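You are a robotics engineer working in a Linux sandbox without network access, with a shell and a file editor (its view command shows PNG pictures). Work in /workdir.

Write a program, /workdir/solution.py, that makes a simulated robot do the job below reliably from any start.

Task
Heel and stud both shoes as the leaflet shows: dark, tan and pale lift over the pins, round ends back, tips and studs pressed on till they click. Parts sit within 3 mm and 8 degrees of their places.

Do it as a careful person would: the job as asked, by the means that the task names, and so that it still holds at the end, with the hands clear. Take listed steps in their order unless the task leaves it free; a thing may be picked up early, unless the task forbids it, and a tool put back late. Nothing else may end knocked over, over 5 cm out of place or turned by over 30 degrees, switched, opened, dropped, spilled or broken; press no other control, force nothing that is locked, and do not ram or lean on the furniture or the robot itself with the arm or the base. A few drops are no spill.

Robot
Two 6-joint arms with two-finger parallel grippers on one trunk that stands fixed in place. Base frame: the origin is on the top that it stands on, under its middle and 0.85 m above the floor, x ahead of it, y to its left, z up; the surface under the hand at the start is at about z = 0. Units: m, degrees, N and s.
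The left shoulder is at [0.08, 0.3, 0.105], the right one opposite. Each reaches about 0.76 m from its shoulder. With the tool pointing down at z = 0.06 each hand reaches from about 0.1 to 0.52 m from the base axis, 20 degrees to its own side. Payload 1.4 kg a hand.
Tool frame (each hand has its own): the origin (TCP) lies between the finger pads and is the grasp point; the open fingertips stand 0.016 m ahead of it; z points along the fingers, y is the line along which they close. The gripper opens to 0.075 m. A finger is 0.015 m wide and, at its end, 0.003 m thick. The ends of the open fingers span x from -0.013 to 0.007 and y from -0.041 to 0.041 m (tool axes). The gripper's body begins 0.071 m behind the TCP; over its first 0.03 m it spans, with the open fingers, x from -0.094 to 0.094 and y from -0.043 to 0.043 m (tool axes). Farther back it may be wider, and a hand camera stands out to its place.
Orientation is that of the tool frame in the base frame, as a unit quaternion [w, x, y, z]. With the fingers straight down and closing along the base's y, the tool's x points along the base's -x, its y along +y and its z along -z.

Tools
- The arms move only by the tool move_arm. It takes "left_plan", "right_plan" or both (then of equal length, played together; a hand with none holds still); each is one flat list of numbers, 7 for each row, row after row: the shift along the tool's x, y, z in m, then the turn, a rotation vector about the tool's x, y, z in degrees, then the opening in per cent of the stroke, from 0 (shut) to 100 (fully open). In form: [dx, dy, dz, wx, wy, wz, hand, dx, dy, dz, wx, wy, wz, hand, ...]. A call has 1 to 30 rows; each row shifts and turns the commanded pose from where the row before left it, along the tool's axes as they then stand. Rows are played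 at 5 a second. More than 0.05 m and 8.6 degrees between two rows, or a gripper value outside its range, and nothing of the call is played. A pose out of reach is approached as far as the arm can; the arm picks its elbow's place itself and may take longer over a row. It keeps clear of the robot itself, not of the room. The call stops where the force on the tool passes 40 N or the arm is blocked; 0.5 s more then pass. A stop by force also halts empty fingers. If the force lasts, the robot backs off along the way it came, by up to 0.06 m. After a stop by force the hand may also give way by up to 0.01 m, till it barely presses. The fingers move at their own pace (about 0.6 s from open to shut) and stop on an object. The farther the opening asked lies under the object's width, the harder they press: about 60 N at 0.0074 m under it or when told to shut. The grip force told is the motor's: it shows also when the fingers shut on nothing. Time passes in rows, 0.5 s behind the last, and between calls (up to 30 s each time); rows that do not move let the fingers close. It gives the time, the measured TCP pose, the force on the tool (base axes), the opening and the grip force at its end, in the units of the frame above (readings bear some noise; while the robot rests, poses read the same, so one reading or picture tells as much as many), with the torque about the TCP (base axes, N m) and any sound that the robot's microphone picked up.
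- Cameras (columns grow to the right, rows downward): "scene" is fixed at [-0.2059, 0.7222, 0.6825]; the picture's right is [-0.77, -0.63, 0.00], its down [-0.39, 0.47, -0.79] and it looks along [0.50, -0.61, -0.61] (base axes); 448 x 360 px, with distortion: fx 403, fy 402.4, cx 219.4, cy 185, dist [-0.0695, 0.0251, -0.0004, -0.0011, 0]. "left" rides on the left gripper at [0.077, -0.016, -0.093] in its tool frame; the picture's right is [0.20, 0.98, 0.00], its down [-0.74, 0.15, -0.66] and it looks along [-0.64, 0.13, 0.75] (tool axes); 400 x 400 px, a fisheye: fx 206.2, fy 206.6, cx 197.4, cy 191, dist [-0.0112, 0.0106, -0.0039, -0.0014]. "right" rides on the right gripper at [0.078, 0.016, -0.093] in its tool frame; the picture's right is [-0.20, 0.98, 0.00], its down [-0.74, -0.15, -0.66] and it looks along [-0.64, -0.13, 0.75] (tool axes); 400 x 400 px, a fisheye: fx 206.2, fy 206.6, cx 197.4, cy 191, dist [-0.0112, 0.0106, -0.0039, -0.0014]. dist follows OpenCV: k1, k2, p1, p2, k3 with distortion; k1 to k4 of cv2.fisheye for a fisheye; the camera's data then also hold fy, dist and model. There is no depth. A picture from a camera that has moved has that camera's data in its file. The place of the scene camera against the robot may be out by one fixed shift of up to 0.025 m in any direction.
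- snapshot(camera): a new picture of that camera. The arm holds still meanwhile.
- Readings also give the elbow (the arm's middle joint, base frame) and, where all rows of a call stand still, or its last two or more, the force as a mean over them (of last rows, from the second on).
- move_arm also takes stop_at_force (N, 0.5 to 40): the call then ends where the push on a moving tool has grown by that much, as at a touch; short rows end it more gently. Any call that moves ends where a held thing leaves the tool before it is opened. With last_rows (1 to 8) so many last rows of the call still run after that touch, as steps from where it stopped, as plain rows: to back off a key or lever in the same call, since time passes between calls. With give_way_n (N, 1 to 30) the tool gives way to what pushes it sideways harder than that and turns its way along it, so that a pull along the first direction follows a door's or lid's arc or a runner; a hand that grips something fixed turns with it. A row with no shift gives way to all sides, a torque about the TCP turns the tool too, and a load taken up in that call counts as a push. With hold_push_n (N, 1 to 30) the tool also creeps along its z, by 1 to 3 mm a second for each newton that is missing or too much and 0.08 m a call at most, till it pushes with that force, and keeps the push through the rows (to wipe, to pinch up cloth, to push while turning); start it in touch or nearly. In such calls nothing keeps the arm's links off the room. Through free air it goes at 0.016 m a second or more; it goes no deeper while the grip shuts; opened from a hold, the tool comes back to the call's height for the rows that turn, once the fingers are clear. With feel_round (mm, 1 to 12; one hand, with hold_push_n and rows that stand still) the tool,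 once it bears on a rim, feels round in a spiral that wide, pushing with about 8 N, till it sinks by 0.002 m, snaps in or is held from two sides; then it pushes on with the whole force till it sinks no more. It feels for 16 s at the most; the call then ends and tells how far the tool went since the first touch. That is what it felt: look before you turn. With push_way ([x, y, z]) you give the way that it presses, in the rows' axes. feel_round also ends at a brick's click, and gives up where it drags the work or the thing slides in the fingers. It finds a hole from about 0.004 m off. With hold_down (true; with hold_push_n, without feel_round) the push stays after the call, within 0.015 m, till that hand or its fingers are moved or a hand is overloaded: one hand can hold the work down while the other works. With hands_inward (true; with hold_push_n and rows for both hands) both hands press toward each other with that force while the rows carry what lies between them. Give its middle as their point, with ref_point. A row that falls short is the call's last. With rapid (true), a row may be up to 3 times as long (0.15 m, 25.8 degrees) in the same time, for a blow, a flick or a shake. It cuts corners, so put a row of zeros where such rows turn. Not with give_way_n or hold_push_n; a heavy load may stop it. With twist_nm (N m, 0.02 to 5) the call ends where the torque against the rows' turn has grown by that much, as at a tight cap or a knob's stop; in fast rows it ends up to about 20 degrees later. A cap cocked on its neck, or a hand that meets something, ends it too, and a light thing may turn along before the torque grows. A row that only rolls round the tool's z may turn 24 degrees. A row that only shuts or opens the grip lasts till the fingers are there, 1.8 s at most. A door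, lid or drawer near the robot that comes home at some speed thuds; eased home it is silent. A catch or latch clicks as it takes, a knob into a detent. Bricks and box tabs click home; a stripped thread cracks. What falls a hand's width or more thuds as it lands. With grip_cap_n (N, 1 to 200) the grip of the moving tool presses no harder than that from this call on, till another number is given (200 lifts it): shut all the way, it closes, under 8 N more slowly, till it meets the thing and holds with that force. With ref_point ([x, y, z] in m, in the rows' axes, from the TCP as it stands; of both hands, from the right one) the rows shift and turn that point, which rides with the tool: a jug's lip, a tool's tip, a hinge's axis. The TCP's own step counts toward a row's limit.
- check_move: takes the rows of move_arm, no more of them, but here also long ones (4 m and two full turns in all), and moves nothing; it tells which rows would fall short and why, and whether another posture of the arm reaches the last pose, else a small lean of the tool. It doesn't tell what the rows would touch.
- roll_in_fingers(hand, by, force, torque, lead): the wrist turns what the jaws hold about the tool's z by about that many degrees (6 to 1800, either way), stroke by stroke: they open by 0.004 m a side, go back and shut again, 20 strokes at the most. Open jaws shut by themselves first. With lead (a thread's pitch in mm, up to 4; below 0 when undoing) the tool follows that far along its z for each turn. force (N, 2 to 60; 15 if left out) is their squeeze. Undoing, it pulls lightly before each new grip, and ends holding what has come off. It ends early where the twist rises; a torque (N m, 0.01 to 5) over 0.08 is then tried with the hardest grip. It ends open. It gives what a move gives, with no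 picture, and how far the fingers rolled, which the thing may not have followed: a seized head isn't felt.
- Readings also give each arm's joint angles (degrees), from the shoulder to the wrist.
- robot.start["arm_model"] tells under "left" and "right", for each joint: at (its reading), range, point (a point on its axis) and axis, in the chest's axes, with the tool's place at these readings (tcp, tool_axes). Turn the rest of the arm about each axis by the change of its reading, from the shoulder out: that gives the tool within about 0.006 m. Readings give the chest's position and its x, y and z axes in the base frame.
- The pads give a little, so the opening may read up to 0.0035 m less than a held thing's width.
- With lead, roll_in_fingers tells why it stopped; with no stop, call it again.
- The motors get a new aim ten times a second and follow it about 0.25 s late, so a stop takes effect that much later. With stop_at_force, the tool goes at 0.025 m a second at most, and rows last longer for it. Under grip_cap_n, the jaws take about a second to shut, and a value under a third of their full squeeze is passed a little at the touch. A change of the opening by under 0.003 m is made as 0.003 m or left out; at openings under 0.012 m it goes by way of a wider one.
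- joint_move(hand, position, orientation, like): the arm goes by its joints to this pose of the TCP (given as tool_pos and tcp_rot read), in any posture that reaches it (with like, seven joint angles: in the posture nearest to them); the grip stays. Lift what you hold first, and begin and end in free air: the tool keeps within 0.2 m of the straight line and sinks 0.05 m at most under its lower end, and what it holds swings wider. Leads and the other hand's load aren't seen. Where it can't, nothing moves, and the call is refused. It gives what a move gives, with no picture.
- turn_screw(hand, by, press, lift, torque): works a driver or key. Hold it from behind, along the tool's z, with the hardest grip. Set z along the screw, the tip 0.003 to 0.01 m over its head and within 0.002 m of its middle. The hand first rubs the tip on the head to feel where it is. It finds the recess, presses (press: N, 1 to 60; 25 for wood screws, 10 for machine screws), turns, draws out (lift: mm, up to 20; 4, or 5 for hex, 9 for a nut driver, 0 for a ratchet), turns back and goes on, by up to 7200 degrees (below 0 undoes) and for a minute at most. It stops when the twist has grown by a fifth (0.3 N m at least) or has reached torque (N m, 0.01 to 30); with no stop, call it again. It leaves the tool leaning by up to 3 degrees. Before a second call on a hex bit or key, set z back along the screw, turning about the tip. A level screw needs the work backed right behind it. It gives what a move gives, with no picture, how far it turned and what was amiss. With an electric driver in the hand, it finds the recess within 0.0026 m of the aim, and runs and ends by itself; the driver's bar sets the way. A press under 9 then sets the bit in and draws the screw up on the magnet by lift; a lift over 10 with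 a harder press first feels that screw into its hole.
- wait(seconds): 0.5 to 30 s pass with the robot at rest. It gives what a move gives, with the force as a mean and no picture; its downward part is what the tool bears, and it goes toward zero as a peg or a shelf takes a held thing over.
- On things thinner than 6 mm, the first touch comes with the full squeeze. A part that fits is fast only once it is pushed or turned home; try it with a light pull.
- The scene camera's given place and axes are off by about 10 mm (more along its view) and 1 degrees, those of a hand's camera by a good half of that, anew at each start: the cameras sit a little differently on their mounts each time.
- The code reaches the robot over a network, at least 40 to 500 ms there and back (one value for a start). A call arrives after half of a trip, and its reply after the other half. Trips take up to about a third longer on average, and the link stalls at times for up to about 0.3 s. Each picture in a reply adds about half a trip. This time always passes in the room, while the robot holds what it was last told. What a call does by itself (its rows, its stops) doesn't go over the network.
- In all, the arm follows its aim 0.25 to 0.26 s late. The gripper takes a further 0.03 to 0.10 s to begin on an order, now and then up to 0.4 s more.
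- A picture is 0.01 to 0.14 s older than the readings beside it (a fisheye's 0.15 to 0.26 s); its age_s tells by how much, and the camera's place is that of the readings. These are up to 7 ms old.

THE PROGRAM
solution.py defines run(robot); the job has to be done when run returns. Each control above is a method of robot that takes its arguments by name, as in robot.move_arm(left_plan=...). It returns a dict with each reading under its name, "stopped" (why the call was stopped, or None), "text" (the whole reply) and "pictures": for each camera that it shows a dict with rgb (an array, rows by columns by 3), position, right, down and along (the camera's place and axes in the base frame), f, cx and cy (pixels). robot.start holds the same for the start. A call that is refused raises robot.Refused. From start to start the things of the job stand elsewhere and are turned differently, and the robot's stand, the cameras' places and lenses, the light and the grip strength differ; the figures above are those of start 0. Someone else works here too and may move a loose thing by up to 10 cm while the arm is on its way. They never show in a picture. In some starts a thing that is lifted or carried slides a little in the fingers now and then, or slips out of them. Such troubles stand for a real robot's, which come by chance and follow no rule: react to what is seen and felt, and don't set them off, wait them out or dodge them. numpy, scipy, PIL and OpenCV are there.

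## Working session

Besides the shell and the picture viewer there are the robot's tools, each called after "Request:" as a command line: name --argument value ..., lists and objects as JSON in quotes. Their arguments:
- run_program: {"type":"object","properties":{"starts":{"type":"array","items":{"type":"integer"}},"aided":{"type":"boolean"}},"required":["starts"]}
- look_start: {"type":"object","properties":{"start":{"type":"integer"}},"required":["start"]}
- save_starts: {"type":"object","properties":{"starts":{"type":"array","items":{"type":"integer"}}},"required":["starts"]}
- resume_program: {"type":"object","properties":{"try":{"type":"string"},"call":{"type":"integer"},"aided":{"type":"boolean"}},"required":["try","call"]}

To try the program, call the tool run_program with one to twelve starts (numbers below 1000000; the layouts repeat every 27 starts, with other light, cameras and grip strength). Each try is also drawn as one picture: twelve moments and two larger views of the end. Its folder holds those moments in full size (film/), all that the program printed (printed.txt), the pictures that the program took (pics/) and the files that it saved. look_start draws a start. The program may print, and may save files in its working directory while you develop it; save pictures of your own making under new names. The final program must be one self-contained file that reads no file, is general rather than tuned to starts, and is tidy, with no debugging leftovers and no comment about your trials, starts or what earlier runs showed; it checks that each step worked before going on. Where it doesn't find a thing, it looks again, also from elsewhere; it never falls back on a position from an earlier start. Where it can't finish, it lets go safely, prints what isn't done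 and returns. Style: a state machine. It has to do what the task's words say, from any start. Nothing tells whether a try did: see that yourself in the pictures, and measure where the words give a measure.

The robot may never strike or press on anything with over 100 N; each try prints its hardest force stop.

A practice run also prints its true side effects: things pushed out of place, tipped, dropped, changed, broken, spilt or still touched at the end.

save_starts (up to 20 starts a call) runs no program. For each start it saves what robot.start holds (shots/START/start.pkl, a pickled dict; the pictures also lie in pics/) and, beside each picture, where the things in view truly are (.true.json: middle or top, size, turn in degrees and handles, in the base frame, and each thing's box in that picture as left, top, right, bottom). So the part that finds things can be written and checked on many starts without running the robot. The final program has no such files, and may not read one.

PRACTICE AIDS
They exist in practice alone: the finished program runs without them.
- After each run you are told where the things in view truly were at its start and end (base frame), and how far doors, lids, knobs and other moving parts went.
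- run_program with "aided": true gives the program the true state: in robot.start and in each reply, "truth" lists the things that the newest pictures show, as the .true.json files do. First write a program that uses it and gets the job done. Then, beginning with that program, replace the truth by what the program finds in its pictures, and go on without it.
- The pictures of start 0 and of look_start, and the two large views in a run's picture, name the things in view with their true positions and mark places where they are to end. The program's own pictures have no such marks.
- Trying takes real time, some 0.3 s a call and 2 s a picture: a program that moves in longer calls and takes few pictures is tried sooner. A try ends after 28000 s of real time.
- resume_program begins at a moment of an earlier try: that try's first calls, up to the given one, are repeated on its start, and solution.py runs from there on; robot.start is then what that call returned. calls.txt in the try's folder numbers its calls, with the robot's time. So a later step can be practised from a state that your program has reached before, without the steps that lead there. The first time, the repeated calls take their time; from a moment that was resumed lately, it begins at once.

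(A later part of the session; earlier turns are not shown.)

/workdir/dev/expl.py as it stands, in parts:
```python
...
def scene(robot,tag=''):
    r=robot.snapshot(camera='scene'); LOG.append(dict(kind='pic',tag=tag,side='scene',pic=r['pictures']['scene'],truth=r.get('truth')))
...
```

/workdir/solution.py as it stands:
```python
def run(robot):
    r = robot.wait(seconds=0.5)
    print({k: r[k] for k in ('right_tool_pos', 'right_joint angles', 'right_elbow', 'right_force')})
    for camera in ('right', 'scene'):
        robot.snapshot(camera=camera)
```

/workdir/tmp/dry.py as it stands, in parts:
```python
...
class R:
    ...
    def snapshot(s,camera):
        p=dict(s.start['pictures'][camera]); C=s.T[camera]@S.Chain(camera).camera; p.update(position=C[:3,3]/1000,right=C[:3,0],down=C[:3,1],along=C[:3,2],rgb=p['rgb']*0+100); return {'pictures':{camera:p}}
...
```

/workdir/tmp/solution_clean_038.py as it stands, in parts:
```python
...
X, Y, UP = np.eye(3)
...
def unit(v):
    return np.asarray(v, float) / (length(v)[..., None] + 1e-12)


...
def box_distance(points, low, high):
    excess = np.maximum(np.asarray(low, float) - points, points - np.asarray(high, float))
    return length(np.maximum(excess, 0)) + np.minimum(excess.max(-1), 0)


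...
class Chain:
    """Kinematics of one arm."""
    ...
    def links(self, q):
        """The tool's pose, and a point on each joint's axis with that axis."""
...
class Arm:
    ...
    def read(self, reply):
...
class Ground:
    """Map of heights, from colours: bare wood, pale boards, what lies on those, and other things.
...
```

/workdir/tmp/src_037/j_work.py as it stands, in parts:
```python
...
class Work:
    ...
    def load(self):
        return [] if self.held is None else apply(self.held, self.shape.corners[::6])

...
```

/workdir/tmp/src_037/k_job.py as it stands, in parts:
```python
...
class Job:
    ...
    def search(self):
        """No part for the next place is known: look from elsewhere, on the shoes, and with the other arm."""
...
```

```bash
cd /workdir && python3 - <<'E'
from PIL import Image,ImageDraw
import glob,os
ids=[806,809,816,820,826,867,869,874]
ims=[]
for i in ids:
    f=glob.glob(f'runs/038_start1005/pics/{i}_right.png')
    if f:
        im=Image.open(f[0]).convert('RGB').resize((320,320)); ImageDraw.Draw(im).text((3,3),str(i),fill='yellow'); ims.append(im)
W=Image.new('RGB',(1280,640))
for k,im in enumerate(ims): W.paste(im,(320*(k%4),320*(k//4)))
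W.save('tmp/a.png')
E
sed -n '751,772p;805,826p' runs/038_start1005/calls.txt | awk '{printf "%s:%s:%s  ", $1,$2,substr($4,1,5)}'
```

```text
751:983.1:move_  752:984.8:move_  753:985.0:snaps  754:985.9:check  755:991.0:check  756:997.7:move_  757:1000.4:move_  758:1001.3:joint  759:1001.5:snaps  760:1004.1:move_  761:1005.1:move_  762:1006.8:move_  763:1007.0:snaps  764:1008.3:check  765:1010.8:check  766:1014.9:move_  767:1015.8:joint  768:1017.8:check  769:1021.0:move_  770:1022.5:move_  771:1023.4:joint  772:1024.5:wait  805:1065.7:check  806:1066.1:check  807:1070.2:move_  808:1071.1:joint  809:1071.2:snaps  810:1073.7:move_  811:1073.9:snaps  812:1076.2:move_  813:1076.4:snaps  814:1077.8:move_  815:1079.5:move_  816:1079.7:snaps  817:1080.3:check  818:1081.0:check  819:1085.3:move_  820:1086.2:joint  821:1086.4:snaps  822:1089.0:move_  823:1090.1:move_  824:1091.8:move_  825:1092.0:snaps  826:1093.2:check  
```

View /workdir/tmp/a.png

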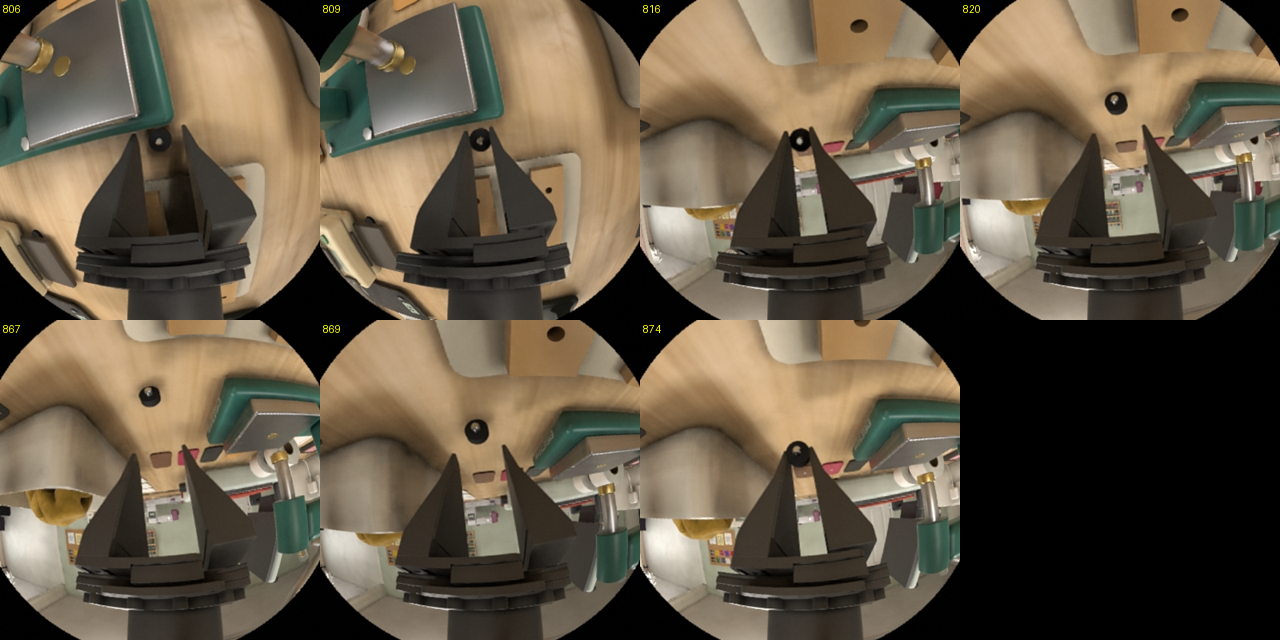

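```bash
cd /workdir && cat > tmp/stub.py <<'E'
def run(robot):
    print(robot.start.get('stopped'), str(robot.start.get('text'))[:700])
    r = robot.wait(seconds=0.5)
    print({k: r[k] for k in ('right_tool_pos', 'right_tcp_rot', 'right_joint angles', 'right_elbow', 'right_force')})
    for camera in ('right', 'scene'):
        robot.snapshot(camera=camera)
E
cp tmp/stub.py solution.py
```

```text
(no output)
```

Request:
resume_program --try "038_start1005" --call 769

```text
start 1005: the program ran to its end; ended at 1023 s after 3 calls; force stops 0; side effects: eyelet press lever is still touched; picture: runs/041_start1005/film.png
truly, at the start (base frame, m): shoe jack middle [0.279, 0.045, 0.07], turned -92.0 degrees; dark heel lift middle [0.239, 0.28, 0.013], turned -144.0 degrees; tan heel lift middle [0.36, 0.363, 0.013], turned -90.0 degrees; pale heel lift middle [0.445, 0.363, 0.013], turned -90.0 degrees; dark heel lift middle [0.359, 0.268, 0.013], turned -90.0 degrees; tan heel lift middle [0.444, 0.268, 0.013], turned -90.0 degrees; pale heel lift middle [0.235, 0.471, 0.013], turned 140.0 degrees; rubber heel tip middle [0.317, 0.458, 0.013], turned -90.0 degrees; sole stud middle [0.211, -0.235, 0.009], turned -91.0 degrees; sole stud middle [0.27, -0.247, 0.02], turned -90.0 degrees; sole stud middle [0.301, -0.278, 0.016], turned 89.0 degrees; sole stud middle [0.408, -0.373, 0.008], turned 126.0 degrees; rubber heel tip middle [0.415, 0.453, 0.013], turned 4.0 degrees; sole stud middle [0.315, -0.41, 0.008], turned 153.0 degrees; sole stud middle [0.396, -0.322, 0.008], turned 62.0 degrees; sole stud middle [0.357, -0.405, 0.008], turned 21.0 degrees
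truly, at the end (base frame, m): shoe jack middle [0.279, 0.045, 0.07], turned -92.0 degrees; dark heel lift middle [0.186, -0.051, 0.11], turned -92.0 degrees; tan heel lift middle [0.187, -0.051, 0.12], turned -92.0 degrees; pale heel lift middle [0.188, -0.052, 0.13], turned -91.0 degrees; dark heel lift middle [0.194, 0.148, 0.11], turned -92.0 degrees; tan heel lift middle [0.196, 0.148, 0.12], turned -92.0 degrees; pale heel lift middle [0.196, 0.148, 0.13], turned -92.0 degrees; rubber heel tip middle [0.189, -0.052, 0.14], turned -92.0 degrees; sole stud middle [0.342, -0.04, 0.137], turned -145.0 degrees; sole stud middle [0.308, 0.165, 0.137], turned -34.0 degrees; sole stud middle [0.35, 0.16, 0.137], turned 142.0 degrees; rubber heel tip middle [0.197, 0.148, 0.14], turned -92.0 degrees; sole stud middle [0.234, -0.43, 0.009], turned 3.0 degrees; sole stud middle [0.348, 0.124, 0.137], turned 125.0 degrees; sole stud middle [0.306, 0.123, 0.137], turned -10.0 degrees; heel board middle [0.36, 0.363, 0.004], turned -90.0 degrees
stopped in row 13 (right hand): the arm was blocked (forearm on something outside); the commanded pose is now the measured one clock: 1021.0
left_tool_pos: [0.305, 0.3205, 0.1493]
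left_tcp_rot: [0.136, -0.014, 0.991, 0.004]
left_force: [0.3, -0.1, 0.0]
left_moment: [-0.02, 0.0, 0.0]
left_opening: 0.0605
left_grasp_force: 0.1
left_joint angles: [-4.7, -10.3, 0.0, 107.7, 67.0, 89.5, -2.9]
left_elbow: [0.0332, 0.298, 0.3651]
right_tool_pos: [0.2012, -0.3834, 0.1799]
right_tcp_rot: [0.076, 0.417, 0.905, -0.039]
right_force: [1.1, 5.5, 0.0]
right_moment: [0.13, 0.11, -0.04]
right_opening: 0.035
right_grasp_force: 0.0
right_joint angles: [-31.7, -21.1, 0.0, 108.0, 83.8, 93.3, 17.4]
right_elbow: [-0.004, -0.2611, 0.3509]
right joints allow a turn about the tool's z of: [110.0, -150.0]
the right forearm leant on something, 
{'right_tool_pos': [0.205, -0.3845, 0.18], 'right_tcp_rot': [0.085, 0.415, 0.905, -0.04], 'right_joint angles': [-31.5, -21.1, 0.0, 108.0, 82.9, 93.3, 17.4], 'right_elbow': [-0.004, -0.2611, 0.3509], 'right_force': [0.3, 4.6, -0.9]}
```

```bash
cd /workdir && cp tmp/solution_clean_038.py solution.py && ls runs/041_start1005/pics runs/041_start1005/film && python3 - <<'E'
exec(open('tmp/solution_clean_038.py').read())
np.set_printoptions(precision=0,suppress=True,linewidth=200)
ch=Chain('right'); corner=np.array([255,-420,0])
q=np.array([-31.7,-21.1,108,83.8,93.3,17.4]); T,J,_=ch.links(q); print(T[:3,3],J)
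motor = J[4] + 55 * unit((J[3] - J[1]) * [1, 1, 0]) - 10 * UP
P=np.vstack([J[3:5],motor,0.7*J[3]+0.3*J[2]])
print(P, box_distance(P[:,None]-corner,Ground.PRESS[5:,:3],Ground.PRESS[5:,3:]))
from PIL import Image
import glob
a=Image.open('runs/041_start1005/film.png'); a.crop((0,600,1280,1000)).save('tmp/a.png')
fs=sorted(glob.glob('runs/041_start1005/pics/*scene.png')); print(fs)
s=Image.open(fs[-1]).crop((250,30,448,230)).resize((792,800),Image.LANCZOS); W=Image.new('RGB',(1280,800)); W.paste(s,(0,0)); W.paste(Image.open(sorted(glob.glob('runs/041_start1005/pics/*right.png'))[-1]),(850,0)); W.save('tmp/a.png')
E
```

```text
runs/041_start1005/film:
00_836s.png
01_836s.png
02_881s.png
03_881s.png
04_928s.png
05_928s.png
06_977s.png
07_977s.png
08_1023s.png
09_1023s.png
10_1023s.png
11_1023s.png

runs/041_start1005/pics:
830_right.json
830_right.png
831_scene.json
831_scene.png
[ 201. -383.  180.] [[  60. -300.  105.]
 [  77. -311.  105.]
 [  -4. -261.  351.]
 [ 202. -387.  424.]
 [ 212. -394.  351.]
 [ 212. -394.  351.]]
[[ 202. -387.  424.]
 [ 212. -394.  351.]
 [ 259. -423.  341.]
 [ 140. -349.  403.]] [[225. 139.  78.]
 [167.  84.  66.]
 [119.  47.  40.]
 [266. 177. 111.]]
['runs/041_start1005/pics/831_scene.png']
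```

View /workdir/tmp/a.png

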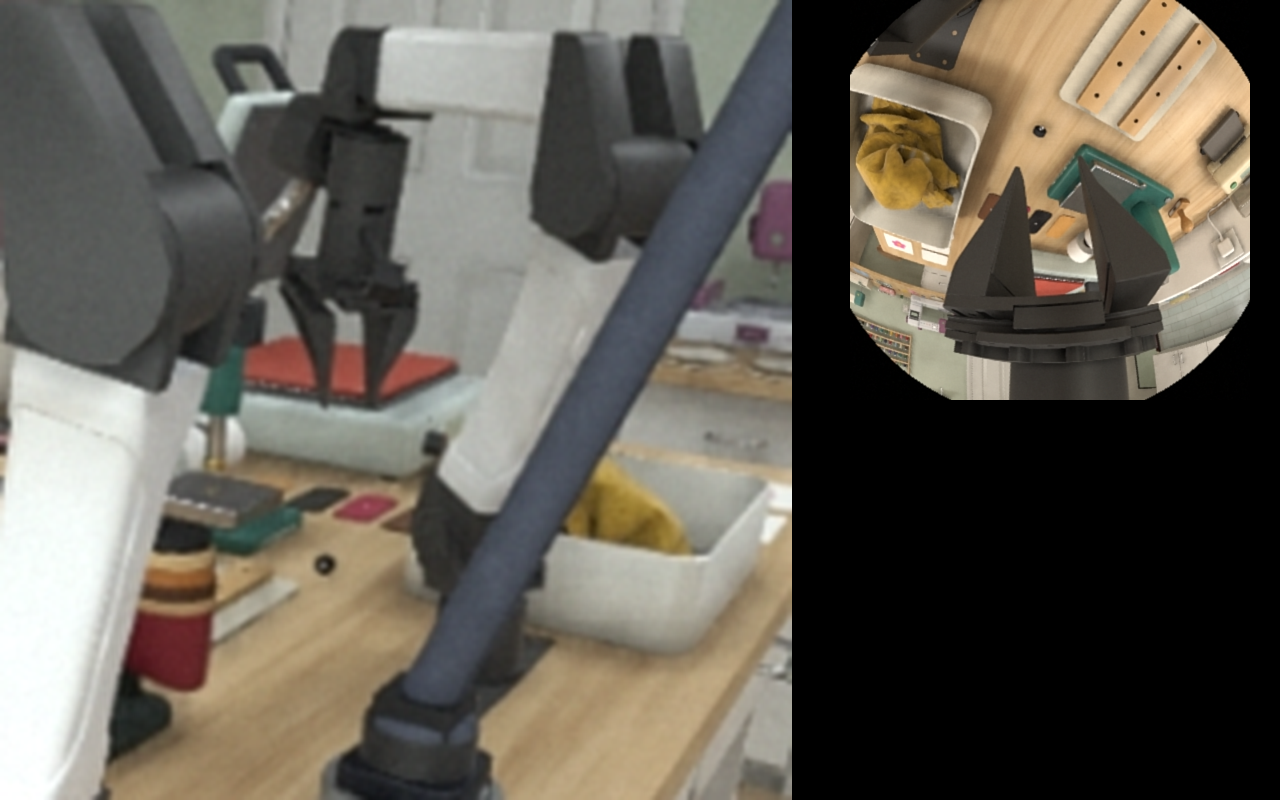

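```bash
cd /workdir && cat dev/hook.py | head -90; ls runs | tail -60 | tr '\n' ' '
```

```text
# ======== practice hook
import pickle, time, traceback
np.set_printoptions(precision=1, suppress=True, linewidth=220)
LOG, OUT = [], open('verbose.txt', 'w')
def note(*a): print(*a, file=OUT, flush=True)
def strip(r):
    if not isinstance(r, dict): return r
    r = dict(r)
    if r.get('pictures'): r['pictures'] = {k: dict(p, rgb=cv2.imencode('.png', np.asarray(p['rgb']))[1]) for k, p in r['pictures'].items()}
    return r
class Recorder:
    def __init__(s, robot): s.robot, s.start, s.Refused = robot, robot.start, robot.Refused; LOG.append(('start', {}, strip(robot.start))); s.truth = robot.start.get('truth') or []; s.clock = 0
    def __getattr__(s, name):
        def call(**kw):
            try: r = getattr(s.robot, name)(**kw)
            except s.robot.Refused as ex: LOG.append((name, kw, str(ex))); note('   REFUSED', name, ex); raise
            LOG.append((name, kw, strip(r))); s.truth = r.get('truth') or s.truth; s.clock = r.get('clock', s.clock)
            if r.get('stopped'): note('   STOPPED', name, r['stopped'])
            if r.get('heard'): note('   HEARD', r['heard'], 'call', len(LOG) - 1)
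            return r
        return call
def wrap(cls, name, after, before=None):
    f = getattr(cls, name)
    def g(s, *a, **k):
        pre = before(s, *a, **k) if before else None
        try: r = f(s, *a, **k)
        except ValueError: note('   VALUEERROR', traceback.format_exc()[-700:]); print('VALUEERROR'); raise
        after(s, r, pre, *a, **k); return r
    g.__name__ = name; setattr(cls, name, g)
def hook(robot):
    TJ = [x for x in robot.truth if 'jack' in x['name']]
    J = pose(rot(UP * (TJ[0]['yaw'] + 90)), [TJ[0]['centre'][0] * 1000, TJ[0]['centre'][1] * 1000, 0]) if TJ else None
    def true(w, shape, T):
        if J is None: return ''
        G = w.belief.thing(Belief.JACK) @ inv(J); c = apply(T, shape.middle - 3.5 * UP * (shape is STUD))
        xs = [x for x in robot.truth if shape.name.split()[0] in x['name']]
        if not xs: return 'no truth'
        x = min(xs, key=lambda x: length(apply(G, np.array(x['centre']) * 1000) - c)); e = c - apply(G, np.array(x['centre']) * 1000)
        return '| err %s tilt %.0f/%d' % (e, angle(T[:3, 2], UP), x['tilt']) + ('' if shape is STUD else ' dyaw %.0f' % wrapped(bearing(T[:3, 0]) - bearing(G[:3, 0]) - x['yaw'] - 90))
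    F = []
    wrap(Sighting, '__init__', lambda s, r, p, *a, **k: F.append('%.2f/%d/h%d/s%.1f' % (s.share, s.count, s.holes, s.surprise)))
    wrap(Outline, '__init__', lambda s, r, p, *a, **k: F.append('o%d' % s.agreed))
    clear = lambda *a, **k: F.clear()
    wrap(Work, 'see_jack', lambda s, r, p, v: note('   jack', r, *F, '#%d' % (len(LOG) - 1), *([] if s.held is None else ['held at', (inv(s.target) @ s.arm.tool @ s.held)[:3, 3], true(s, s.part.shape, s.arm.tool @ s.held)])), clear)
    wrap(Work, 'find_jack', lambda s, r, p, v: note('   find_jack', r, *F, s.belief.thing(Belief.JACK)[:3, 3]), clear)
    wrap(Work, 'take_stock', lambda s, r, p, v: note('   stock #%d' % (len(LOG) - 1), *['%s(%.0f,%.0f|%.0f)x%d%s' % (q.shape.name[:2], *q.middle[:2], angle(q.T[:3, 2], UP) if q.shape is STUD else bearing(q.T[:3, 0]), q.seen, '?' * (not q.plain) + '^' * (not q.low)) for q in s.bench.parts]))
    plan = Work.plan
    def noted(s, part, thorough=True):
        for c, g in plan(s, part, thorough):
            if thorough: note('   plan', part.shape.name, part.middle, '%.0f:%.0f/%.0f' % (c, *g))
            yield c, g
    Work.plan = noted
    wrap(Work, 'ways_down', lambda s, r, p, part, held: s.held is not None and note('   ways', ['%.0f:%s t%.0f' % (c, T[:3, 3], angle(S[:3, 2], UP)) for c, T, S in r[:2]]))
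    for W in (HeelWork, StudWork):
        wrap(W, 'locate', lambda s, r, p, part, v: note('   locate', r, *F, '#%d' % (len(LOG) - 1), part.middle, 'off', (s.arm.tool - s.grip_pose(part, JOB.grip)[0])[:3, 3], true(s, part.shape, part.T)), clear)
        wrap(W, 'measure', lambda s, r, p, v: note('   measure', r, *F, '#%d' % (len(LOG) - 1), 'open %.1f' % s.arm.opening, s.held[:3, 3], 'slant %.0f' % StudWork.slant(s.held)), clear)
        wrap(W, 'thread', lambda s, r, p, miss: note('   thread', r, miss, (inv(s.target) @ s.arm.tool @ s.held)[:3, 3], true(s, s.part.shape, s.arm.tool @ s.held)))
        wrap(W, 'in_place', lambda s, r, p, v: note('   in_place', r, *F, '#%d' % (len(LOG) - 1), true(s, s.shape, s.target)), clear)
    wrap(StudWork, 'settle', lambda s, r, p, part: note('   settle %.1f -> %.1f board %.0f' % (p, part.T[2, 3], s.bench.ground.beside(part.middle)[0])), lambda s, part: part.T[2, 3])
    Stopped.__init__ = lambda s, why: note('   RAISE', why)
    wrap(Bench, 'way_to', lambda s, r, p, T, *a, **k: (r is None or time.process_time() - p > 1.5) and note('   WAY', r and len(r), 'cpu %.1f' % (time.process_time() - p), s.arm.tool[:3, 3], T[:3, 3]), lambda *a, **k: time.process_time())
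    wrap(Bench, 'park', lambda s, r, p, *a, **k: note('   PARK', s.arm.tool[:3, 3]))
    wrap(Arm, 'passes', lambda s, r, p, path: r or note('   NOPASS', LOG[-1][2]['text'][:130]))
    wrap(Work, 'way_in', lambda s, r, p, *a: r.any() and note('   way_in', r))
    wrap(HeelWork, 'askew', lambda s, r, p, v: note('   askew', *F, [(q.middle, true(s, q.shape, q.T)) for q in r]), clear)
    wrap(Arm, 'wobble', lambda s, r, p, *a: note('   wobble', a[1:], (s.tool - p)[:3, 3]), lambda s, *a: s.tool)
    wrap(Arm, 'press', lambda s, r, p, *a: note('   press', a[1:], difference(s.tool, p), LOG[-2][2].get(s.side + '_force')), lambda s, *a: s.tool)
    for name in 'calibrate survey search choose reach rethink back_off forget close_in grasp route turn carry fit miss seat verify tap advance lose recover finish inspect change_over'.split():
        wrap(Job, name, lambda *a: None, lambda s, name=name: note('%s t=%.0f call=%d todo=%d' % (name.upper(), robot.clock, len(LOG) - 1, len(s.todo))) or STATES.append(name))
STATES = []
def run(robot):
    global JOB
    robot = Recorder(robot); t = time.time(); hook(robot); JOB = Job(robot)
    try: SETUP(JOB) if 'SETUP' in globals() else None; JOB.run()
    except Exception: print(traceback.format_exc()[-900:]); note(traceback.format_exc())
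    finally:
        pickle.dump(LOG, open('log.pkl', 'wb'))
        print('real %.0f robot %.0f cpu %.0f' % (time.time() - t, robot.clock, time.process_time()), {k: STATES.count(k) for k in 'search rethink back_off forget grasp turn fit tap lose recover change_over'.split() if k in STATES})
033_start133 033_start36 033_start57 033_start70 033_start93 034_start124 034_start133 034_start140 034_start141 034_start143 034_start146 034_start149 034_start153 034_start155 034_start158 034_start36 034_start57 035_start141 035_start143 035_start153 035_start155 035_start162 035_start164 035_start166 035_start169 035_start174 035_start177 035_start181 035_start83 036_start164 036_start190 036_start199 036_start202 036_start206 036_start210 036_start211 036_start213 036_start215 036_start218 036_start221 036_start227 037_start164 037_start190 037_start240 037_start245 037_start253 037_start272 038_start1001 038_start1002 038_start1003 038_start1004 038_start1005 038_start1006 038_start1007 038_start1008 038_start1009 038_start1010 039_start1005 040_start1005 041_start1005 
```

```bash
cd /workdir && python3 - <<'E'
import pickle,glob,re,numpy as np
np.set_printoptions(precision=0,suppress=True,linewidth=200)
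n=0
for d in sorted(glob.glob('runs/03[2-7]_start*')):
    try: L=pickle.load(open(d+'/log.pkl','rb'))
    except Exception: continue
    n+=1
    for k,(name,kw,r) in enumerate(L):
        if isinstance(r,dict) and name!='check_move':
            t=r.get('text','')
            m=[l for l in t.split('\n') if re.search('leant|blocked|outside',l)]
            if m:
                s='left' if 'left' in str(list(kw)+[kw.get('hand')]) else 'right'
                print(d[5:],k,name[:5],s,np.array(r[s+'_tool_pos'])*1000,' | '.join(x[:110] for x in m))
print(n,'runs')
E
```

```text
032_start100 427 move_ right [349. 172. 156.] stopped in row 4 (right hand): the arm was blocked (hand on something outside); the commanded pose is now the 
032_start100 469 move_ right [308. 175. 156.] stopped in row 4 (right hand): the arm was blocked (hand on something outside); the commanded pose is now the 
032_start104 453 move_ right [301. 132. 153.] stopped in row 3 (right hand): the arm was blocked (hand on something outside); the commanded pose is now the 
032_start110 418 move_ right [322. 187. 166.] stopped in row 4 (right hand): the arm was blocked (hand on something outside); the commanded pose is now the 
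032_start110 458 move_ right [280. 187. 167.] stopped in row 4 (right hand): the arm was blocked (hand on something outside); the commanded pose is now the 
032_start110 523 move_ right [325. 150. 165.] stopped in row 4 (right hand): the arm was blocked (hand on something outside); the commanded pose is now the 
032_start114 374 move_ right [338. 171. 164.] stopped in row 4 (right hand): the arm was blocked (hand on something outside); the commanded pose is now the 
032_start114 417 move_ right [294. 172. 164.] stopped in row 4 (right hand): the arm was blocked (hand on something outside); the commanded pose is now the 
032_start114 457 move_ right [335. 131. 165.] stopped in row 4 (right hand): the arm was blocked (hand on something outside); the commanded pose is now the 
032_start118 510 move_ right [288. 126. 161.] stopped in row 4 (right hand): the arm was blocked (hand on something outside); the commanded pose is now the 
032_start83 403 move_ right [280. 187. 166.] stopped in row 4 (right hand): the arm was blocked (hand on something outside); the commanded pose is now the 
032_start83 416 move_ right [280. 191. 176.] stopped in row 4 (right hand): the arm was blocked (hand on something outside); the commanded pose is now the 
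032_start83 499 move_ right [324. 148. 166.] stopped in row 4 (right hand): the arm was blocked (hand on something outside); the commanded pose is now the 
032_start95 377 move_ right [283. 161. 162.] stopped in row 4 (right hand): the arm was blocked (hand on something outside); the commanded pose is now the 
032_start95 417 move_ right [241. 162. 162.] stopped in row 4 (right hand): the arm was blocked (hand on something outside); the commanded pose is now the 
032_start95 459 move_ right [284. 125. 160.] stopped in row 4 (right hand): the arm was blocked (hand on something outside); the commanded pose is now the 
032_start99 698 move_ right [ 157. -153.   15.] the right forearm leant on something, up to 9 N
032_start99 700 move_ right [ 157. -153.   15.] the right forearm leant on something, up to 8 N
033_start115 406 move_ right [267. 164. 150.] stopped in row 4 (right hand): the arm was blocked; the commanded pose is now the measured one
033_start121 752 move_ right [250. 136. 158.] stopped in row 4 (right hand): the arm was blocked (hand on something outside); the commanded pose is now the 
033_start127 500 move_ right [350. 172. 155.] stopped in row 4 (right hand): the arm was blocked (hand on something outside); the commanded pose is now the 
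033_start127 530 move_ right [308. 174. 156.] stopped in row 4 (right hand): the arm was blocked (hand on something outside); the commanded pose is now the 
033_start127 592 move_ right [308. 133. 155.] stopped in row 4 (right hand): the arm was blocked (hand on something outside); the commanded pose is now the 
033_start127 708 move_ right [ 157. -130.   26.] the right forearm leant on something, up to 12 N
033_start127 710 move_ right [ 157. -128.   24.] the right forearm leant on something, up to 14 N
033_start127 712 move_ right [ 158. -128.   23.] the right forearm leant on something, up to 14 N
033_start127 714 move_ right [ 158. -129.   23.] the right forearm leant on something, up to 11 N
033_start127 716 move_ right [ 158. -129.   23.] the right forearm leant on something, up to 8 N
033_start127 717 move_ right [ 157. -129.   54.] the right forearm leant on something, up to 8 N
033_start133 598 move_ right [ 202. -232.   24.] the right forearm leant on something, up to 23 N
033_start133 599 move_ right [ 204. -232.   54.] the right forearm leant on something, up to 18 N
033_start57 445 move_ right [311. 187. 158.] stopped in row 4 (right hand): the arm was blocked; the commanded pose is now the measured one
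033_start57 583 move_ right [253. 175. 158.] stopped in row 4 (right hand): the arm was blocked (hand on something outside); the commanded pose is now the 
033_start57 832 move_ right [ 206. -117.   21.] the right forearm leant on something, up to 14 N
033_start57 833 move_ right [ 208. -119.   51.] the right forearm leant on something, up to 10 N
033_start93 453 move_ right [253. 177. 163.] stopped in row 4 (right hand): the arm was blocked (hand on something outside); the commanded pose is now the 
034_start133 578 move_ right [ 200. -232.   24.] the right forearm leant on something, up to 20 N
034_start133 580 move_ right [ 200. -233.   20.] the right forearm leant on something, up to 19 N
034_start133 582 move_ right [ 200. -234.   20.] the right forearm leant on something, up to 16 N
034_start133 584 move_ right [ 200. -234.   20.] the right forearm leant on something, up to 13 N
034_start133 586 move_ right [ 198. -236.   20.] the right forearm leant on something, up to 15 N
034_start133 587 move_ right [ 201. -236.   52.] the right forearm leant on something, up to 14 N
034_start140 421 move_ right [262. 160. 150.] stopped in row 3 (right hand): the arm was blocked (hand on something outside); the commanded pose is now the 
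034_start149 408 move_ right [283. 161. 161.] stopped in row 4 (right hand): the arm was blocked (hand on something outside); the commanded pose is now the 
035_start141 475 move_ right [293. 131. 165.] stopped in row 4 (right hand): the arm was blocked (hand on something outside); the commanded pose is now the 
035_start164 352 move_ right [322. 187. 166.] stopped in row 4 (right hand): the arm was blocked (hand on something outside); the commanded pose is now the 
035_start164 413 move_ right [278. 185. 167.] stopped in row 4 (right hand): the arm was blocked (hand on something outside); the commanded pose is now the 
035_start164 454 move_ right [325. 150. 165.] stopped in row 4 (right hand): the arm was blocked (hand on something outside); the commanded pose is now the 
035_start164 493 move_ right [282. 143. 166.] stopped in row 4 (right hand): the arm was blocked (hand on something outside); the commanded pose is now the 
035_start164 578 move_ right [337. -14. 164.] stopped in row 4 (right hand): the arm was blocked (hand on something outside); the commanded pose is now the 
035_start181 420 move_ right [350. 172. 156.] stopped in row 4 (right hand): the arm was blocked (hand on something outside); the commanded pose is now the 
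036_start164 456 move_ right [322. 146. 166.] stopped in row 4 (right hand): the arm was blocked (hand on something outside); the commanded pose is now the 
036_start164 523 move_ right [282. 144. 166.] stopped in row 4 (right hand): the arm was blocked (hand on something outside); the commanded pose is now the 
036_start202 603 move_ right [294. 142. 158.] stopped in row 4 (right hand): the arm was blocked (hand on something outside); the commanded pose is now the 
036_start210 319 move_ right [303. 151. 153.] stopped in row 4 (right hand): the arm was blocked (hand on something outside); the commanded pose is now the 
036_start213 454 move_ right [338. 134. 163.] stopped in row 4 (right hand): the arm was blocked (hand on something outside); the commanded pose is now the 
036_start218 503 move_ right [279. 186. 167.] stopped in row 4 (right hand): the arm was blocked (hand on something outside); the commanded pose is now the 
036_start218 570 move_ right [324. 150. 166.] stopped in row 4 (right hand): the arm was blocked (hand on something outside); the commanded pose is now the 
036_start218 606 move_ right [283. 146. 166.] stopped in row 4 (right hand): the arm was blocked (hand on something outside); the commanded pose is now the 
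037_start164 457 move_ right [325. 150. 166.] stopped in row 4 (right hand): the arm was blocked (hand on something outside); the commanded pose is now the 
037_start164 575 move_ right [282. 145. 166.] stopped in row 4 (right hand): the arm was blocked (hand on something outside); the commanded pose is now the 
037_start164 884 move_ right [340. -52. 163.] stopped in row 3 (right hand): the arm was blocked (hand on something outside); the commanded pose is now the 
037_start245 450 move_ right [279. 186. 166.] stopped in row 4 (right hand): the arm was blocked (hand on something outside); the commanded pose is now the 
037_start253 396 move_ right [288. 164. 161.] stopped in row 4 (right hand): the arm was blocked (hand on something outside); the commanded pose is now the 
037_start253 461 move_ right [254. 189. 162.] stopped in row 4 (right hand): the arm was blocked (hand on something outside); the commanded pose is now the 
66 runs
```

```bash
cd /workdir && python3 - <<'E'
import pickle
exec(open('tmp/solution_clean_038.py').read())
np.set_printoptions(precision=0,suppress=True,linewidth=200)
ch=Chain('right')
for run,k in (('032_start99',698),('033_start127',710),('033_start57',832),('034_start133',578),('034_start133',587)):
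    L=pickle.load(open(f'runs/{run}/log.pkl','rb')); r=L[k][2]
    q=np.delete(r['right_joint angles'],2); T,J,A=ch.links(q)
    jack=[x for x in L[0][2]['truth'] if 'jack' in x['name']][0]
    motor = J[4] + 55 * unit((J[3] - J[1]) * [1, 1, 0]) - 10 * UP
    print(run,k,'q',q,'tcp',T[:3,3],'z',np.round(T[:3,2],2).tolist(),'elbow',J[2],'wrist',J[3],'kn',J[4],'motor',motor,'jack',np.array(jack['centre'])*1000,jack['yaw'])
    print('   ',[l for l in r['text'].split('\n') if 'leant' in l or 'force' in l and 'right' in l])
E
grep -n "class Jack" -A62 src/d_shapes.py | head -90
```

```text
032_start99 698 q [ 91.   3. 139.  55. 113. -58.] tcp [ 156. -153.   16.] z [0.39, -0.28, -0.88] elbow [  60. -264.  369.] wrist [ 58. -67. 211.] kn [ 58. -90. 141.] motor [ 57. -35. 131.] jack [235.  58.  70.] -90.0
    ['right_force: [-0.2, -2.2, 6.2]', 'right_grasp_force: 0.1', 'the right forearm leant on something, up to 9 N']
033_start127 710 q [ 40.   2. 131.  56.  78.  49.] tcp [ 157. -129.   24.] z [-0.25, 0.06, -0.97] elbow [  82. -281.  369.] wrist [ 250. -139.  246.] kn [ 241. -146.  173.] motor [ 283. -111.  163.] jack [285.  58.  70.] -90.0
    ['right_force: [-1.7, -1.3, 7.2]', 'right_grasp_force: 0.1', 'the right forearm leant on something, up to 14 N']
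033_start57 832 q [  80.  -18.  156.   29.  116. -104.] tcp [ 206. -117.   21.] z [0.47, 0.13, -0.87] elbow [  49. -362.  356.] wrist [  86. -155.  217.] kn [  89. -138.  144.] motor [ 98. -84. 134.] jack [235.  58.  70.] -90.0
    ['right_force: [-3.5, -5.4, 6.5]', 'right_grasp_force: 0.1', 'the right forearm leant on something, up to 14 N']
034_start133 578 q [ 67.  -4. 144.  57. 114. -58.] tcp [ 200. -231.   25.] z [0.27, -0.41, -0.87] elbow [  60. -299.  368.] wrist [ 139. -112.  218.] kn [ 130. -133.  147.] motor [151. -83. 137.] jack [285.  58.  70.] -90.0
    ['right_force: [-1.1, -7.5, 10.9]', 'right_grasp_force: 0.0', 'the right forearm leant on something, up to 20 N']
034_start133 587 q [ 66.  -8. 141.  66. 115. -59.] tcp [ 201. -236.   52.] z [0.26, -0.43, -0.86] elbow [  53. -315.  366.] wrist [ 141. -113.  243.] kn [ 132. -135.  172.] motor [154. -85. 162.] jack [285.  58.  70.] -90.0
    ['right_force: [0.2, 0.2, -2.7]', 'right_grasp_force: 59.0', 'the right forearm leant on something, up to 14 N']
95:class Jack:
96-    """The two shoes on their jack, toes toward +x, origin on the table, with what is already fitted.
97-
98-    SEAM is where the red upper meets the sole: place along the shoe, inner and outer half-width, and height.
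99-    """
100-    HOLE_NOISE, HOLE_REACH = 0.15, 0
101-    SPAN, SOLE, SEAT, PINS, PIN_TOP = 99.85, 135.15, 105.0, -87.0, 140.0
102-    BASE = np.array([[-91, -136, -20], [91, 136, 12]])
103-    HOLES = np.array([[x, side * y, 135.15] for side in (1, -1) for x, y in ((67, 18), (25, 21))])
104-    SEAM = np.array([
105-        [-117.6, 0, 0, 97.5], [-116, 6.5, 6.5, 97.5], [-113.1, 12.3, 12.3, 97.5], [-109.4, 17.4, 17.4, 97.3],
106-        [-104.7, 21.5, 21.5, 97.3], [-99.6, 25, 25, 97.4], [-93.7, 27.1, 27.1, 97.5], [-87.4, 28.6, 28.6, 97.5],
107-        [-80, 28.9, 28.9, 97.5], [-72, 29, 29, 97.5], [-64, 28.2, 28.2, 97.5], [-55, 27.4, 27.4, 97.4],
108-        [-48.1, 27.3, 27.3, 101.2], [-40.1, 27, 27, 106.2], [-24, 29.4, 29.4, 115.6], [-16, 31.4, 31.4, 120.2],
109-        [-4.4, 34.7, 34.7, 127.4], [8, 37.7, 37.7, 127.4], [16, 39.3, 39.2, 127.4], [27, 40.9, 40.2, 127.4],
110-        [36, 41.6, 40, 127.4], [49, 41.5, 38.6, 127.4], [57, 40.9, 36.9, 127.4], [73, 38.6, 31.8, 127.4],
111-        [90, 33.4, 23.2, 127.4], [99, 29.4, 17, 127.4], [108, 21.4, 10.8, 127.4], [115.5, 12, 2, 127.4]])
112-
113-    def __init__(self):
114-        along, inner, outer, height = self.SEAM.T
115-        points, tangents = along_line(np.vstack([np.c_[along, outer, height], np.c_[along, -inner, height][::-1]]), 5.0)
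116-        self.points = np.vstack([(points + Y * self.SPAN) * [1, shoe, 1] for shoe in (1, -1)])
117-        self.tangents = np.vstack([tangents * [shoe, 1, shoe] for shoe in (1, -1)])
118-        self.normals = unit(np.cross(UP, self.tangents))
119-        self.fitted = []
120-
121-    def places(self):
122-        """Shape and pose of each part, in the leaflet's order."""
123-        order = []
124-        for level, shape in enumerate(HEELS):
125-            z = self.SEAT + 10 * level + 5
126-            order += [(shape, pose(p=[self.PINS, shoe * self.SPAN, z])) for shoe in (1, -1)]
127-        for shoe in (1, -1):
128-            order += [(STUD, pose(p=hole + Y * shoe * self.SPAN + 5 * UP)) for hole in self.HOLES]
129-        return order
130-
131-    def distance(self, points, fitted=True):
132-        """Rough distance of points from the jack, negative inside it."""
133-        x, z = points[..., 0], points[..., 2]
134-        y = np.abs(np.abs(points[..., 1]) - self.SPAN)
135-        along, width, _, height = self.SEAM.T
136-        beside = np.hypot(x - np.clip(x, -88, 85), y) - np.interp(np.clip(x, -88, 85), along, width) - 1
137-        excess = np.stack([beside, z - np.interp(x, along, height) - 8, 45 - z], -1)
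138-        distance = length(np.maximum(excess, 0)) + np.minimum(excess.max(-1), 0)
139-        folded = np.stack([x, y, z], -1)
140-        solids = [box_distance(points, *self.BASE), column_distance(folded, [-70, 0], 16, 60),
141-                  box_distance(folded, [self.PINS - 14, -2.5, 90], [self.PINS + 14, 2.5, self.PIN_TOP])]
142-        for shape, T in self.fitted if fitted else ():
143-            solids.append(column_distance(points, T[:3, 3], shape.high[1], T[2, 3] + shape.height / 2))
144-        return np.minimum(distance, np.min(solids, 0))
145-
146-    def hides(self, points, eye, skip):
147-        """Whether the jack stands between the eye and each point, farther than `skip` from the point."""
148-        ways = eye - points
149-        steps = np.linspace(0, 1, 14)[:, None, None] * (length(ways)[:, None] - skip) + skip
150-        return (self.distance(points + unit(ways) * steps, False) < 0).any(0)
151-
152-    def edges(self, eye):
153-        seen = (unit(eye - self.points) * self.normals).sum(1) > 0.22
154-        seen[seen] = ~self.hides(self.points[seen], eye, 30)
155-        return self.points[seen], self.tangents[seen], np.tile(UP, (seen.sum(), 1))
156-
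157-    def holes(self, eye):
```

```bash
cd /workdir && python3 - <<'E'
import glob,re,numpy as np
rows=[]
for d in sorted(glob.glob('runs/03[4-7]_start*')):
    L=open(d+'/verbose.txt').read().split('\n')
    for i,l in enumerate(L):
        if l.startswith('VERIFY') and int(l.split('todo=')[1])<=8:
            j=i+1; blk=[]
            while j<len(L) and L[j].startswith('  '): blk.append(L[j]); j+=1
            nxt=L[j].split()[0] if j<len(L) and L[j] else ''
            jk=[b for b in blk if b.startswith('   jack')]; ip=[b for b in blk if 'in_place' in b]
            if not jk or not ip: continue
            cnt=int(re.findall(r'\d\.\d\d/(\d+)/',jk[0])[-1]); ok='True' in jk[0]
            e=re.search(r'err \[(.*?)\]',ip[0]); e=np.array(e.group(1).split(),float) if e else np.zeros(3)
            rows.append((d[5:],int(l.split('todo=')[1]),nxt,ok,cnt,np.hypot(*e[:2]),'True' in ip[0]))
print(len(rows))
for name,sel in (('left',lambda r:r[1]>4),('right',lambda r:r[1]<=4)):
    R=[r for r in rows if sel(r)]
    print(name,len(R),'counts pct',np.percentile([r[4] for r in R],[5,25,50,75]),{n:sum(r[2]==n for r in R) for n in ('ADVANCE','TAP','INSPECT')})
print([ (r[0][2:],r[1],int(r[3]),r[4],round(r[5],1)) for r in rows if r[2]=='TAP'])
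E
```

```text
460
left 198 counts pct [16.85 22.   27.   32.  ] {'ADVANCE': 167, 'TAP': 27, 'INSPECT': 4}
right 262 counts pct [43. 49. 56. 63.] {'ADVANCE': 166, 'TAP': 95, 'INSPECT': 1}
[('4_start124', 2, 1, 57, np.float64(1.0)), ('4_start124', 1, 1, 68, np.float64(1.0)), ('4_start133', 3, 1, 63, np.float64(1.0)), ('4_start133', 2, 1, 54, np.float64(1.0)), ('4_start140', 5, 1, 32, np.float64(1.0)), ('4_start141', 5, 1, 39, np.float64(0.7)), ('4_start141', 2, 1, 57, np.float64(2.0)), ('4_start143', 4, 1, 52, np.float64(1.0)), ('4_start143', 3, 1, 58, np.float64(1.0)), ('4_start143', 2, 1, 60, np.float64(1.0)), ('4_start146', 3, 1, 52, np.float64(1.0)), ('4_start146', 2, 1, 53, np.float64(1.0)), ('4_start149', 2, 1, 61, np.float64(1.3)), ('4_start149', 1, 1, 73, np.float64(1.2)), ('4_start153', 3, 1, 53, np.float64(1.0)), ('4_start158', 3, 1, 68, np.float64(1.0)), ('4_start158', 1, 1, 80, np.float64(1.0)), ('4_start36', 5, 1, 30, np.float64(1.0)), ('4_start36', 3, 1, 52, np.float64(2.3)), ('4_start36', 2, 1, 53, np.float64(2.3)), ('4_start36', 1, 1, 66, np.float64(2.3)), ('4_start57', 2, 1, 61, np.float64(1.0)), ('5_start141', 5, 1, 38, np.float64(0.7)), ('5_start141', 4, 1, 50, np.float64(2.3)), ('5_start141', 2, 1, 57, np.float64(2.0)), ('5_start141', 1, 1, 72, np.float64(1.8)), ('5_start143', 4, 1, 53, np.float64(1.0)), ('5_start143', 3, 1, 57, np.float64(1.0)), ('5_start143', 2, 1, 61, np.float64(1.0)), ('5_start143', 1, 1, 77, np.float64(1.0)), ('5_start153', 5, 1, 33, np.float64(1.0)), ('5_start153', 2, 1, 55, np.float64(1.0)), ('5_start153', 1, 1, 68, np.float64(9.3)), ('5_start153', 1, 1, 67, np.float64(1.0)), ('5_start162', 3, 1, 57, np.float64(41.1)), ('5_start162', 2, 1, 58, np.float64(1.0)), ('5_start162', 1, 1, 71, np.float64(1.0)), ('5_start164', 7, 1, 23,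 np.float64(0.6)), ('5_start164', 6, 1, 28, np.float64(1.3)), ('5_start164', 4, 1, 46, np.float64(1.4)), ('5_start164', 3, 1, 62, np.float64(1.3)), ('5_start164', 2, 1, 50, np.float64(2.8)), ('5_start166', 7, 1, 22, np.float64(1.2)), ('5_start166', 6, 1, 27, np.float64(0.5)), ('5_start166', 4, 1, 45, np.float64(0.6)), ('5_start166', 3, 1, 61, np.float64(0.9)), ('5_start166', 2, 1, 53, np.float64(1.3)), ('5_start166', 1, 1, 55, np.float64(1.1)), ('5_start169', 1, 1, 67, np.float64(1.0)), ('5_start174', 2, 1, 61, np.float64(1.0)), ('5_start174', 1, 1, 74, np.float64(1.0)), ('5_start177', 3, 1, 53, np.float64(0.7)), ('5_start177', 1, 1, 69, np.float64(1.1)), ('5_start181', 8, 0, 10, np.float64(1.0)), ('5_start181', 2, 1, 44, np.float64(1.0)), ('5_start181', 1, 1, 60, np.float64(41.1)), ('5_start83', 5, 1, 31, np.float64(0.2)), ('5_start83', 4, 1, 42, np.float64(1.4)), ('5_start83', 2, 1, 48, np.float64(2.1)), ('5_start83', 1, 1, 65, np.float64(1.4)), ('6_start164', 6, 1, 31, np.float64(1.4)), ('6_start164', 5, 1, 37, np.float64(0.8)), ('6_start164', 4, 1, 44, np.float64(1.4)), ('6_start164', 3, 1, 59, np.float64(1.3)), ('6_start164', 2, 1, 51, np.float64(2.2)), ('6_start190', 1, 1, 73, np.float64(1.0)), ('6_start199', 4, 1, 53, np.float64(1.4)), ('6_start199', 2, 1, 58, np.float64(1.1)), ('6_start202', 6, 1, 32, np.float64(1.0)), ('6_start202', 2, 1, 60, np.float64(35.9)), ('6_start202', 1, 1, 72, np.float64(1.0)), ('6_start206', 6, 1, 27, np.float64(2.0)), ('6_start206', 4, 1, 46, np.float64(0.1)), ('6_start210', 8, 1, 23, np.float64(1.2)), ('6_start210', 4, 1, 48, np.float64(164.2)), ('6_start210', 3, 1, 61, np.float64(1.1)), ('6_start210', 1, 1, 68, np.float64(0.7)), ('6_start211', 4, 1, 47, np.float64(1.0)), ('6_start211', 2, 1, 55, np.float64(1.0)), ('6_start211', 1, 1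, 69, np.float64(1.0)), ('6_start213', 6, 1, 31, np.float64(1.1)), ('6_start213', 2, 1, 50, np.float64(2.2)), ('6_start213', 1, 1, 68, np.float64(2.5)), ('6_start215', 1, 1, 70, np.float64(1.0)), ('6_start218', 7, 1, 22, np.float64(1.2)), ('6_start218', 5, 1, 37, np.float64(0.2)), ('6_start218', 4, 1, 42, np.float64(1.4)), ('6_start218', 3, 1, 60, np.float64(1.9)), ('6_start218', 2, 1, 48, np.float64(2.8)), ('6_start218', 1, 1, 66, np.float64(2.9)), ('6_start221', 1, 1, 74, np.float64(1.0)), ('6_start227', 2, 1, 58, np.float64(1.0)), ('6_start227', 1, 1, 70, np.float64(1.0)), ('7_start164', 6, 1, 30, np.float64(1.3)), ('7_start164', 5, 1, 36, np.float64(0.2)), ('7_start164', 4, 1, 45, np.float64(2.2)), ('7_start164', 3, 1, 54, np.float64(1.3)), ('7_start164', 2, 1, 50, np.float64(1.4)), ('7_start164', 1, 1, 66, np.float64(2.4)), ('7_start190', 4, 1, 50, np.float64(1.5)), ('7_start190', 2, 1, 60, np.float64(1.5)), ('7_start190', 1, 1, 73, np.float64(1.0)), ('7_start240', 2, 1, 46, np.float64(2.2)), ('7_start240', 1, 1, 63, np.float64(1.6)), ('7_start245', 7, 1, 21, np.float64(0.6)), ('7_start245', 4, 1, 41, np.float64(1.4)), ('7_start245', 3, 1, 60, np.float64(1.3)), ('7_start245', 2, 1, 49, np.float64(1.4)), ('7_start245', 1, 1, 67, np.float64(1.4)), ('7_start253', 8, 1, 13, np.float64(1.9)), ('7_start253', 7, 1, 18, np.float64(5.8)), ('7_start253', 6, 1, 25, np.float64(1.6)), ('7_start253', 5, 1, 32, np.float64(1.7)), ('7_start253', 4, 1, 44, np.float64(1.4)), ('7_start253', 3, 1, 51, np.float64(1.5)), ('7_start253', 2, 1, 50, np.float64(1.0)), ('7_start253', 1, 1, 66, np.float64(41.1)), ('7_start272', 5, 1, 39, np.float64(0.8)), ('7_start272', 4, 1, 46, np.float64(1.4)), ('7_start272', 3, 1, 60, np.float64(2.2)), ('7_start272', 2, 1, 52, np.float64(1.4)), ('7_start272',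 1, 1, 68, np.float64(1.4))]
```

```bash
cd /workdir && cat tmp/snap.py; grep -n "def " tmp/replay.py; grep -n "def snap" -A12 tmp/replay.py; cat tmp/ed.py; grep -n "^SURVEY\|^CHANGE_OVER" runs/037_start2*/verbose.txt runs/037_start1*/verbose.txt | head -20; grep -n "CHOOSE.*todo=8" runs/037_start*/verbose.txt | awk -F: '!s[$1]++'
```

```text
# snap.py run call.. : pickles the job's state (renewed) at the given calls, just before the next robot call
exec(open('/workdir/tmp/replay.py').read())
import copy
run=sys.argv[1]; want=sorted(map(int,sys.argv[2:]))
def plainify(o,memo):
    if id(o) in memo: return memo[id(o)]
    for k in 'DARK TAN PALE TIP STUD'.split():
        if o is NS[k]: return ('@shape',k)
    if isinstance(o,Replay): return None
    if isinstance(o,dict): return {k:plainify(v,memo) for k,v in o.items()}
    if isinstance(o,(list,tuple)): return type(o)(plainify(x,memo) for x in o)
    if type(o).__module__=='old':
        if type(o).__name__=='View': return None
        n=memo[id(o)]={'@class':type(o).__name__}; n.update({k:plainify(v,memo) for k,v in o.__dict__.items()}); return n
    return o
old=Replay.__getattr__
def ga(s,name):
    f=old(s,name)
    def call(**kw):
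        if s.n in want: pickle.dump(plainify(NS['JOB'],{}),open(f'/workdir/tmp/snap_{run}_{s.n}.pkl','wb'))
        return f(**kw)
    return call
Replay.__getattr__=ga
replay(run,want[-1])
5:def unstrip(r):
11:    def __init__(s,run,upto): s.log=pickle.load(open(run+'/log.pkl','rb')); s.start=unstrip(s.log[0][2]); s.n=0; s.upto=upto; s.truth=s.start.get('truth') or []; s.clock=0
12:    def __getattr__(s,name):
13:        def call(**kw):
22:def replay(run,upto=10**9,setup=None):
27:    if 'def SETUP' in src: exec(src[src.index('def SETUP'):],NS)
34:def renew(o,memo=None):
45:def why(b,T,opening,but,floor=-1):
54:def map_picture(b,name='tmp/a.png',scale=1.5):
62:def harvest(run):
65:    def setup(N):
67:        def close():
71:        def new(s,*a):
80:def looks(*runs):
85:def view_of(r):
87:def truths(r,word=''):
90:def snap(run,n):
93:    def back(o):
90:def snap(run,n):
91-    """Job state saved by tmp/snap.py, as objects of the present source."""
92-    memo={}
93-    def back(o):
94-        if id(o) in memo: return memo[id(o)]
95-        if isinstance(o,tuple) and len(o)==2 and isinstance(o[0],str) and o[0]=='@shape': return globals()[o[1]]
96-        if isinstance(o,dict) and '@class' in o:
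97-            K=globals()[o['@class']]; x=memo[id(o)]=K.__new__(K); x.__dict__.update({k:back(v) for k,v in o.items() if k!='@class'}); return x
98-        if isinstance(o,dict): return {k:back(v) for k,v in o.items()}
99-        if isinstance(o,(list,tuple)): return type(o)(back(x) for x in o)
100-        return o
101-    return back(pickle.load(open(f'/workdir/tmp/snap_{run}_{n}.pkl','rb')))
def sub(f,*pairs):
    f='/workdir/'+(f if '/' in f else [p for p in __import__('glob').glob('src/%s_*.py'%f,root_dir='/workdir')][0]); s=open(f).read()
    for a,b in zip(pairs[::2],pairs[1::2]):
        assert s.count(a)==1,(f,s.count(a),a)
        s=s.replace(a,b)
    open(f,'w').write(s)
runs/037_start240/verbose.txt:5:SURVEY t=14 call=13 todo=16
runs/037_start240/verbose.txt:314:CHANGE_OVER t=422 call=360 todo=8
runs/037_start240/verbose.txt:320:SURVEY t=442 call=376 todo=8
runs/037_start245/verbose.txt:5:SURVEY t=15 call=13 todo=16
runs/037_start245/verbose.txt:300:CHANGE_OVER t=379 call=338 todo=8
runs/037_start245/verbose.txt:306:SURVEY t=399 call=354 todo=8
runs/037_start253/verbose.txt:6:SURVEY t=20 call=17 todo=16
runs/037_start253/verbose.txt:260:CHANGE_OVER t=392 call=299 todo=8
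runs/037_start253/verbose.txt:266:SURVEY t=414 call=315 todo=8
runs/037_start272/verbose.txt:5:SURVEY t=15 call=13 todo=16
runs/037_start272/verbose.txt:290:CHANGE_OVER t=402 call=341 todo=8
runs/037_start272/verbose.txt:296:SURVEY t=423 call=357 todo=8
runs/037_start164/verbose.txt:5:SURVEY t=17 call=13 todo=16
runs/037_start164/verbose.txt:274:CHANGE_OVER t=406 call=311 todo=8
runs/037_start164/verbose.txt:280:SURVEY t=429 call=327 todo=8
runs/037_start190/verbose.txt:5:SURVEY t=17 call=13 todo=16
runs/037_start190/verbose.txt:285:CHANGE_OVER t=465 call=325 todo=8
runs/037_start190/verbose.txt:291:SURVEY t=488 call=341 todo=8
runs/037_start164/verbose.txt:273:CHOOSE t=406 call=311 todo=8
runs/037_start190/verbose.txt:284:CHOOSE t=465 call=325 todo=8
runs/037_start240/verbose.txt:313:CHOOSE t=422 call=360 todo=8
runs/037_start245/verbose.txt:299:CHOOSE t=379 call=338 todo=8
runs/037_start253/verbose.txt:259:CHOOSE t=392 call=299 todo=8
runs/037_start272/verbose.txt:289:CHOOSE t=402 call=341 todo=8
```

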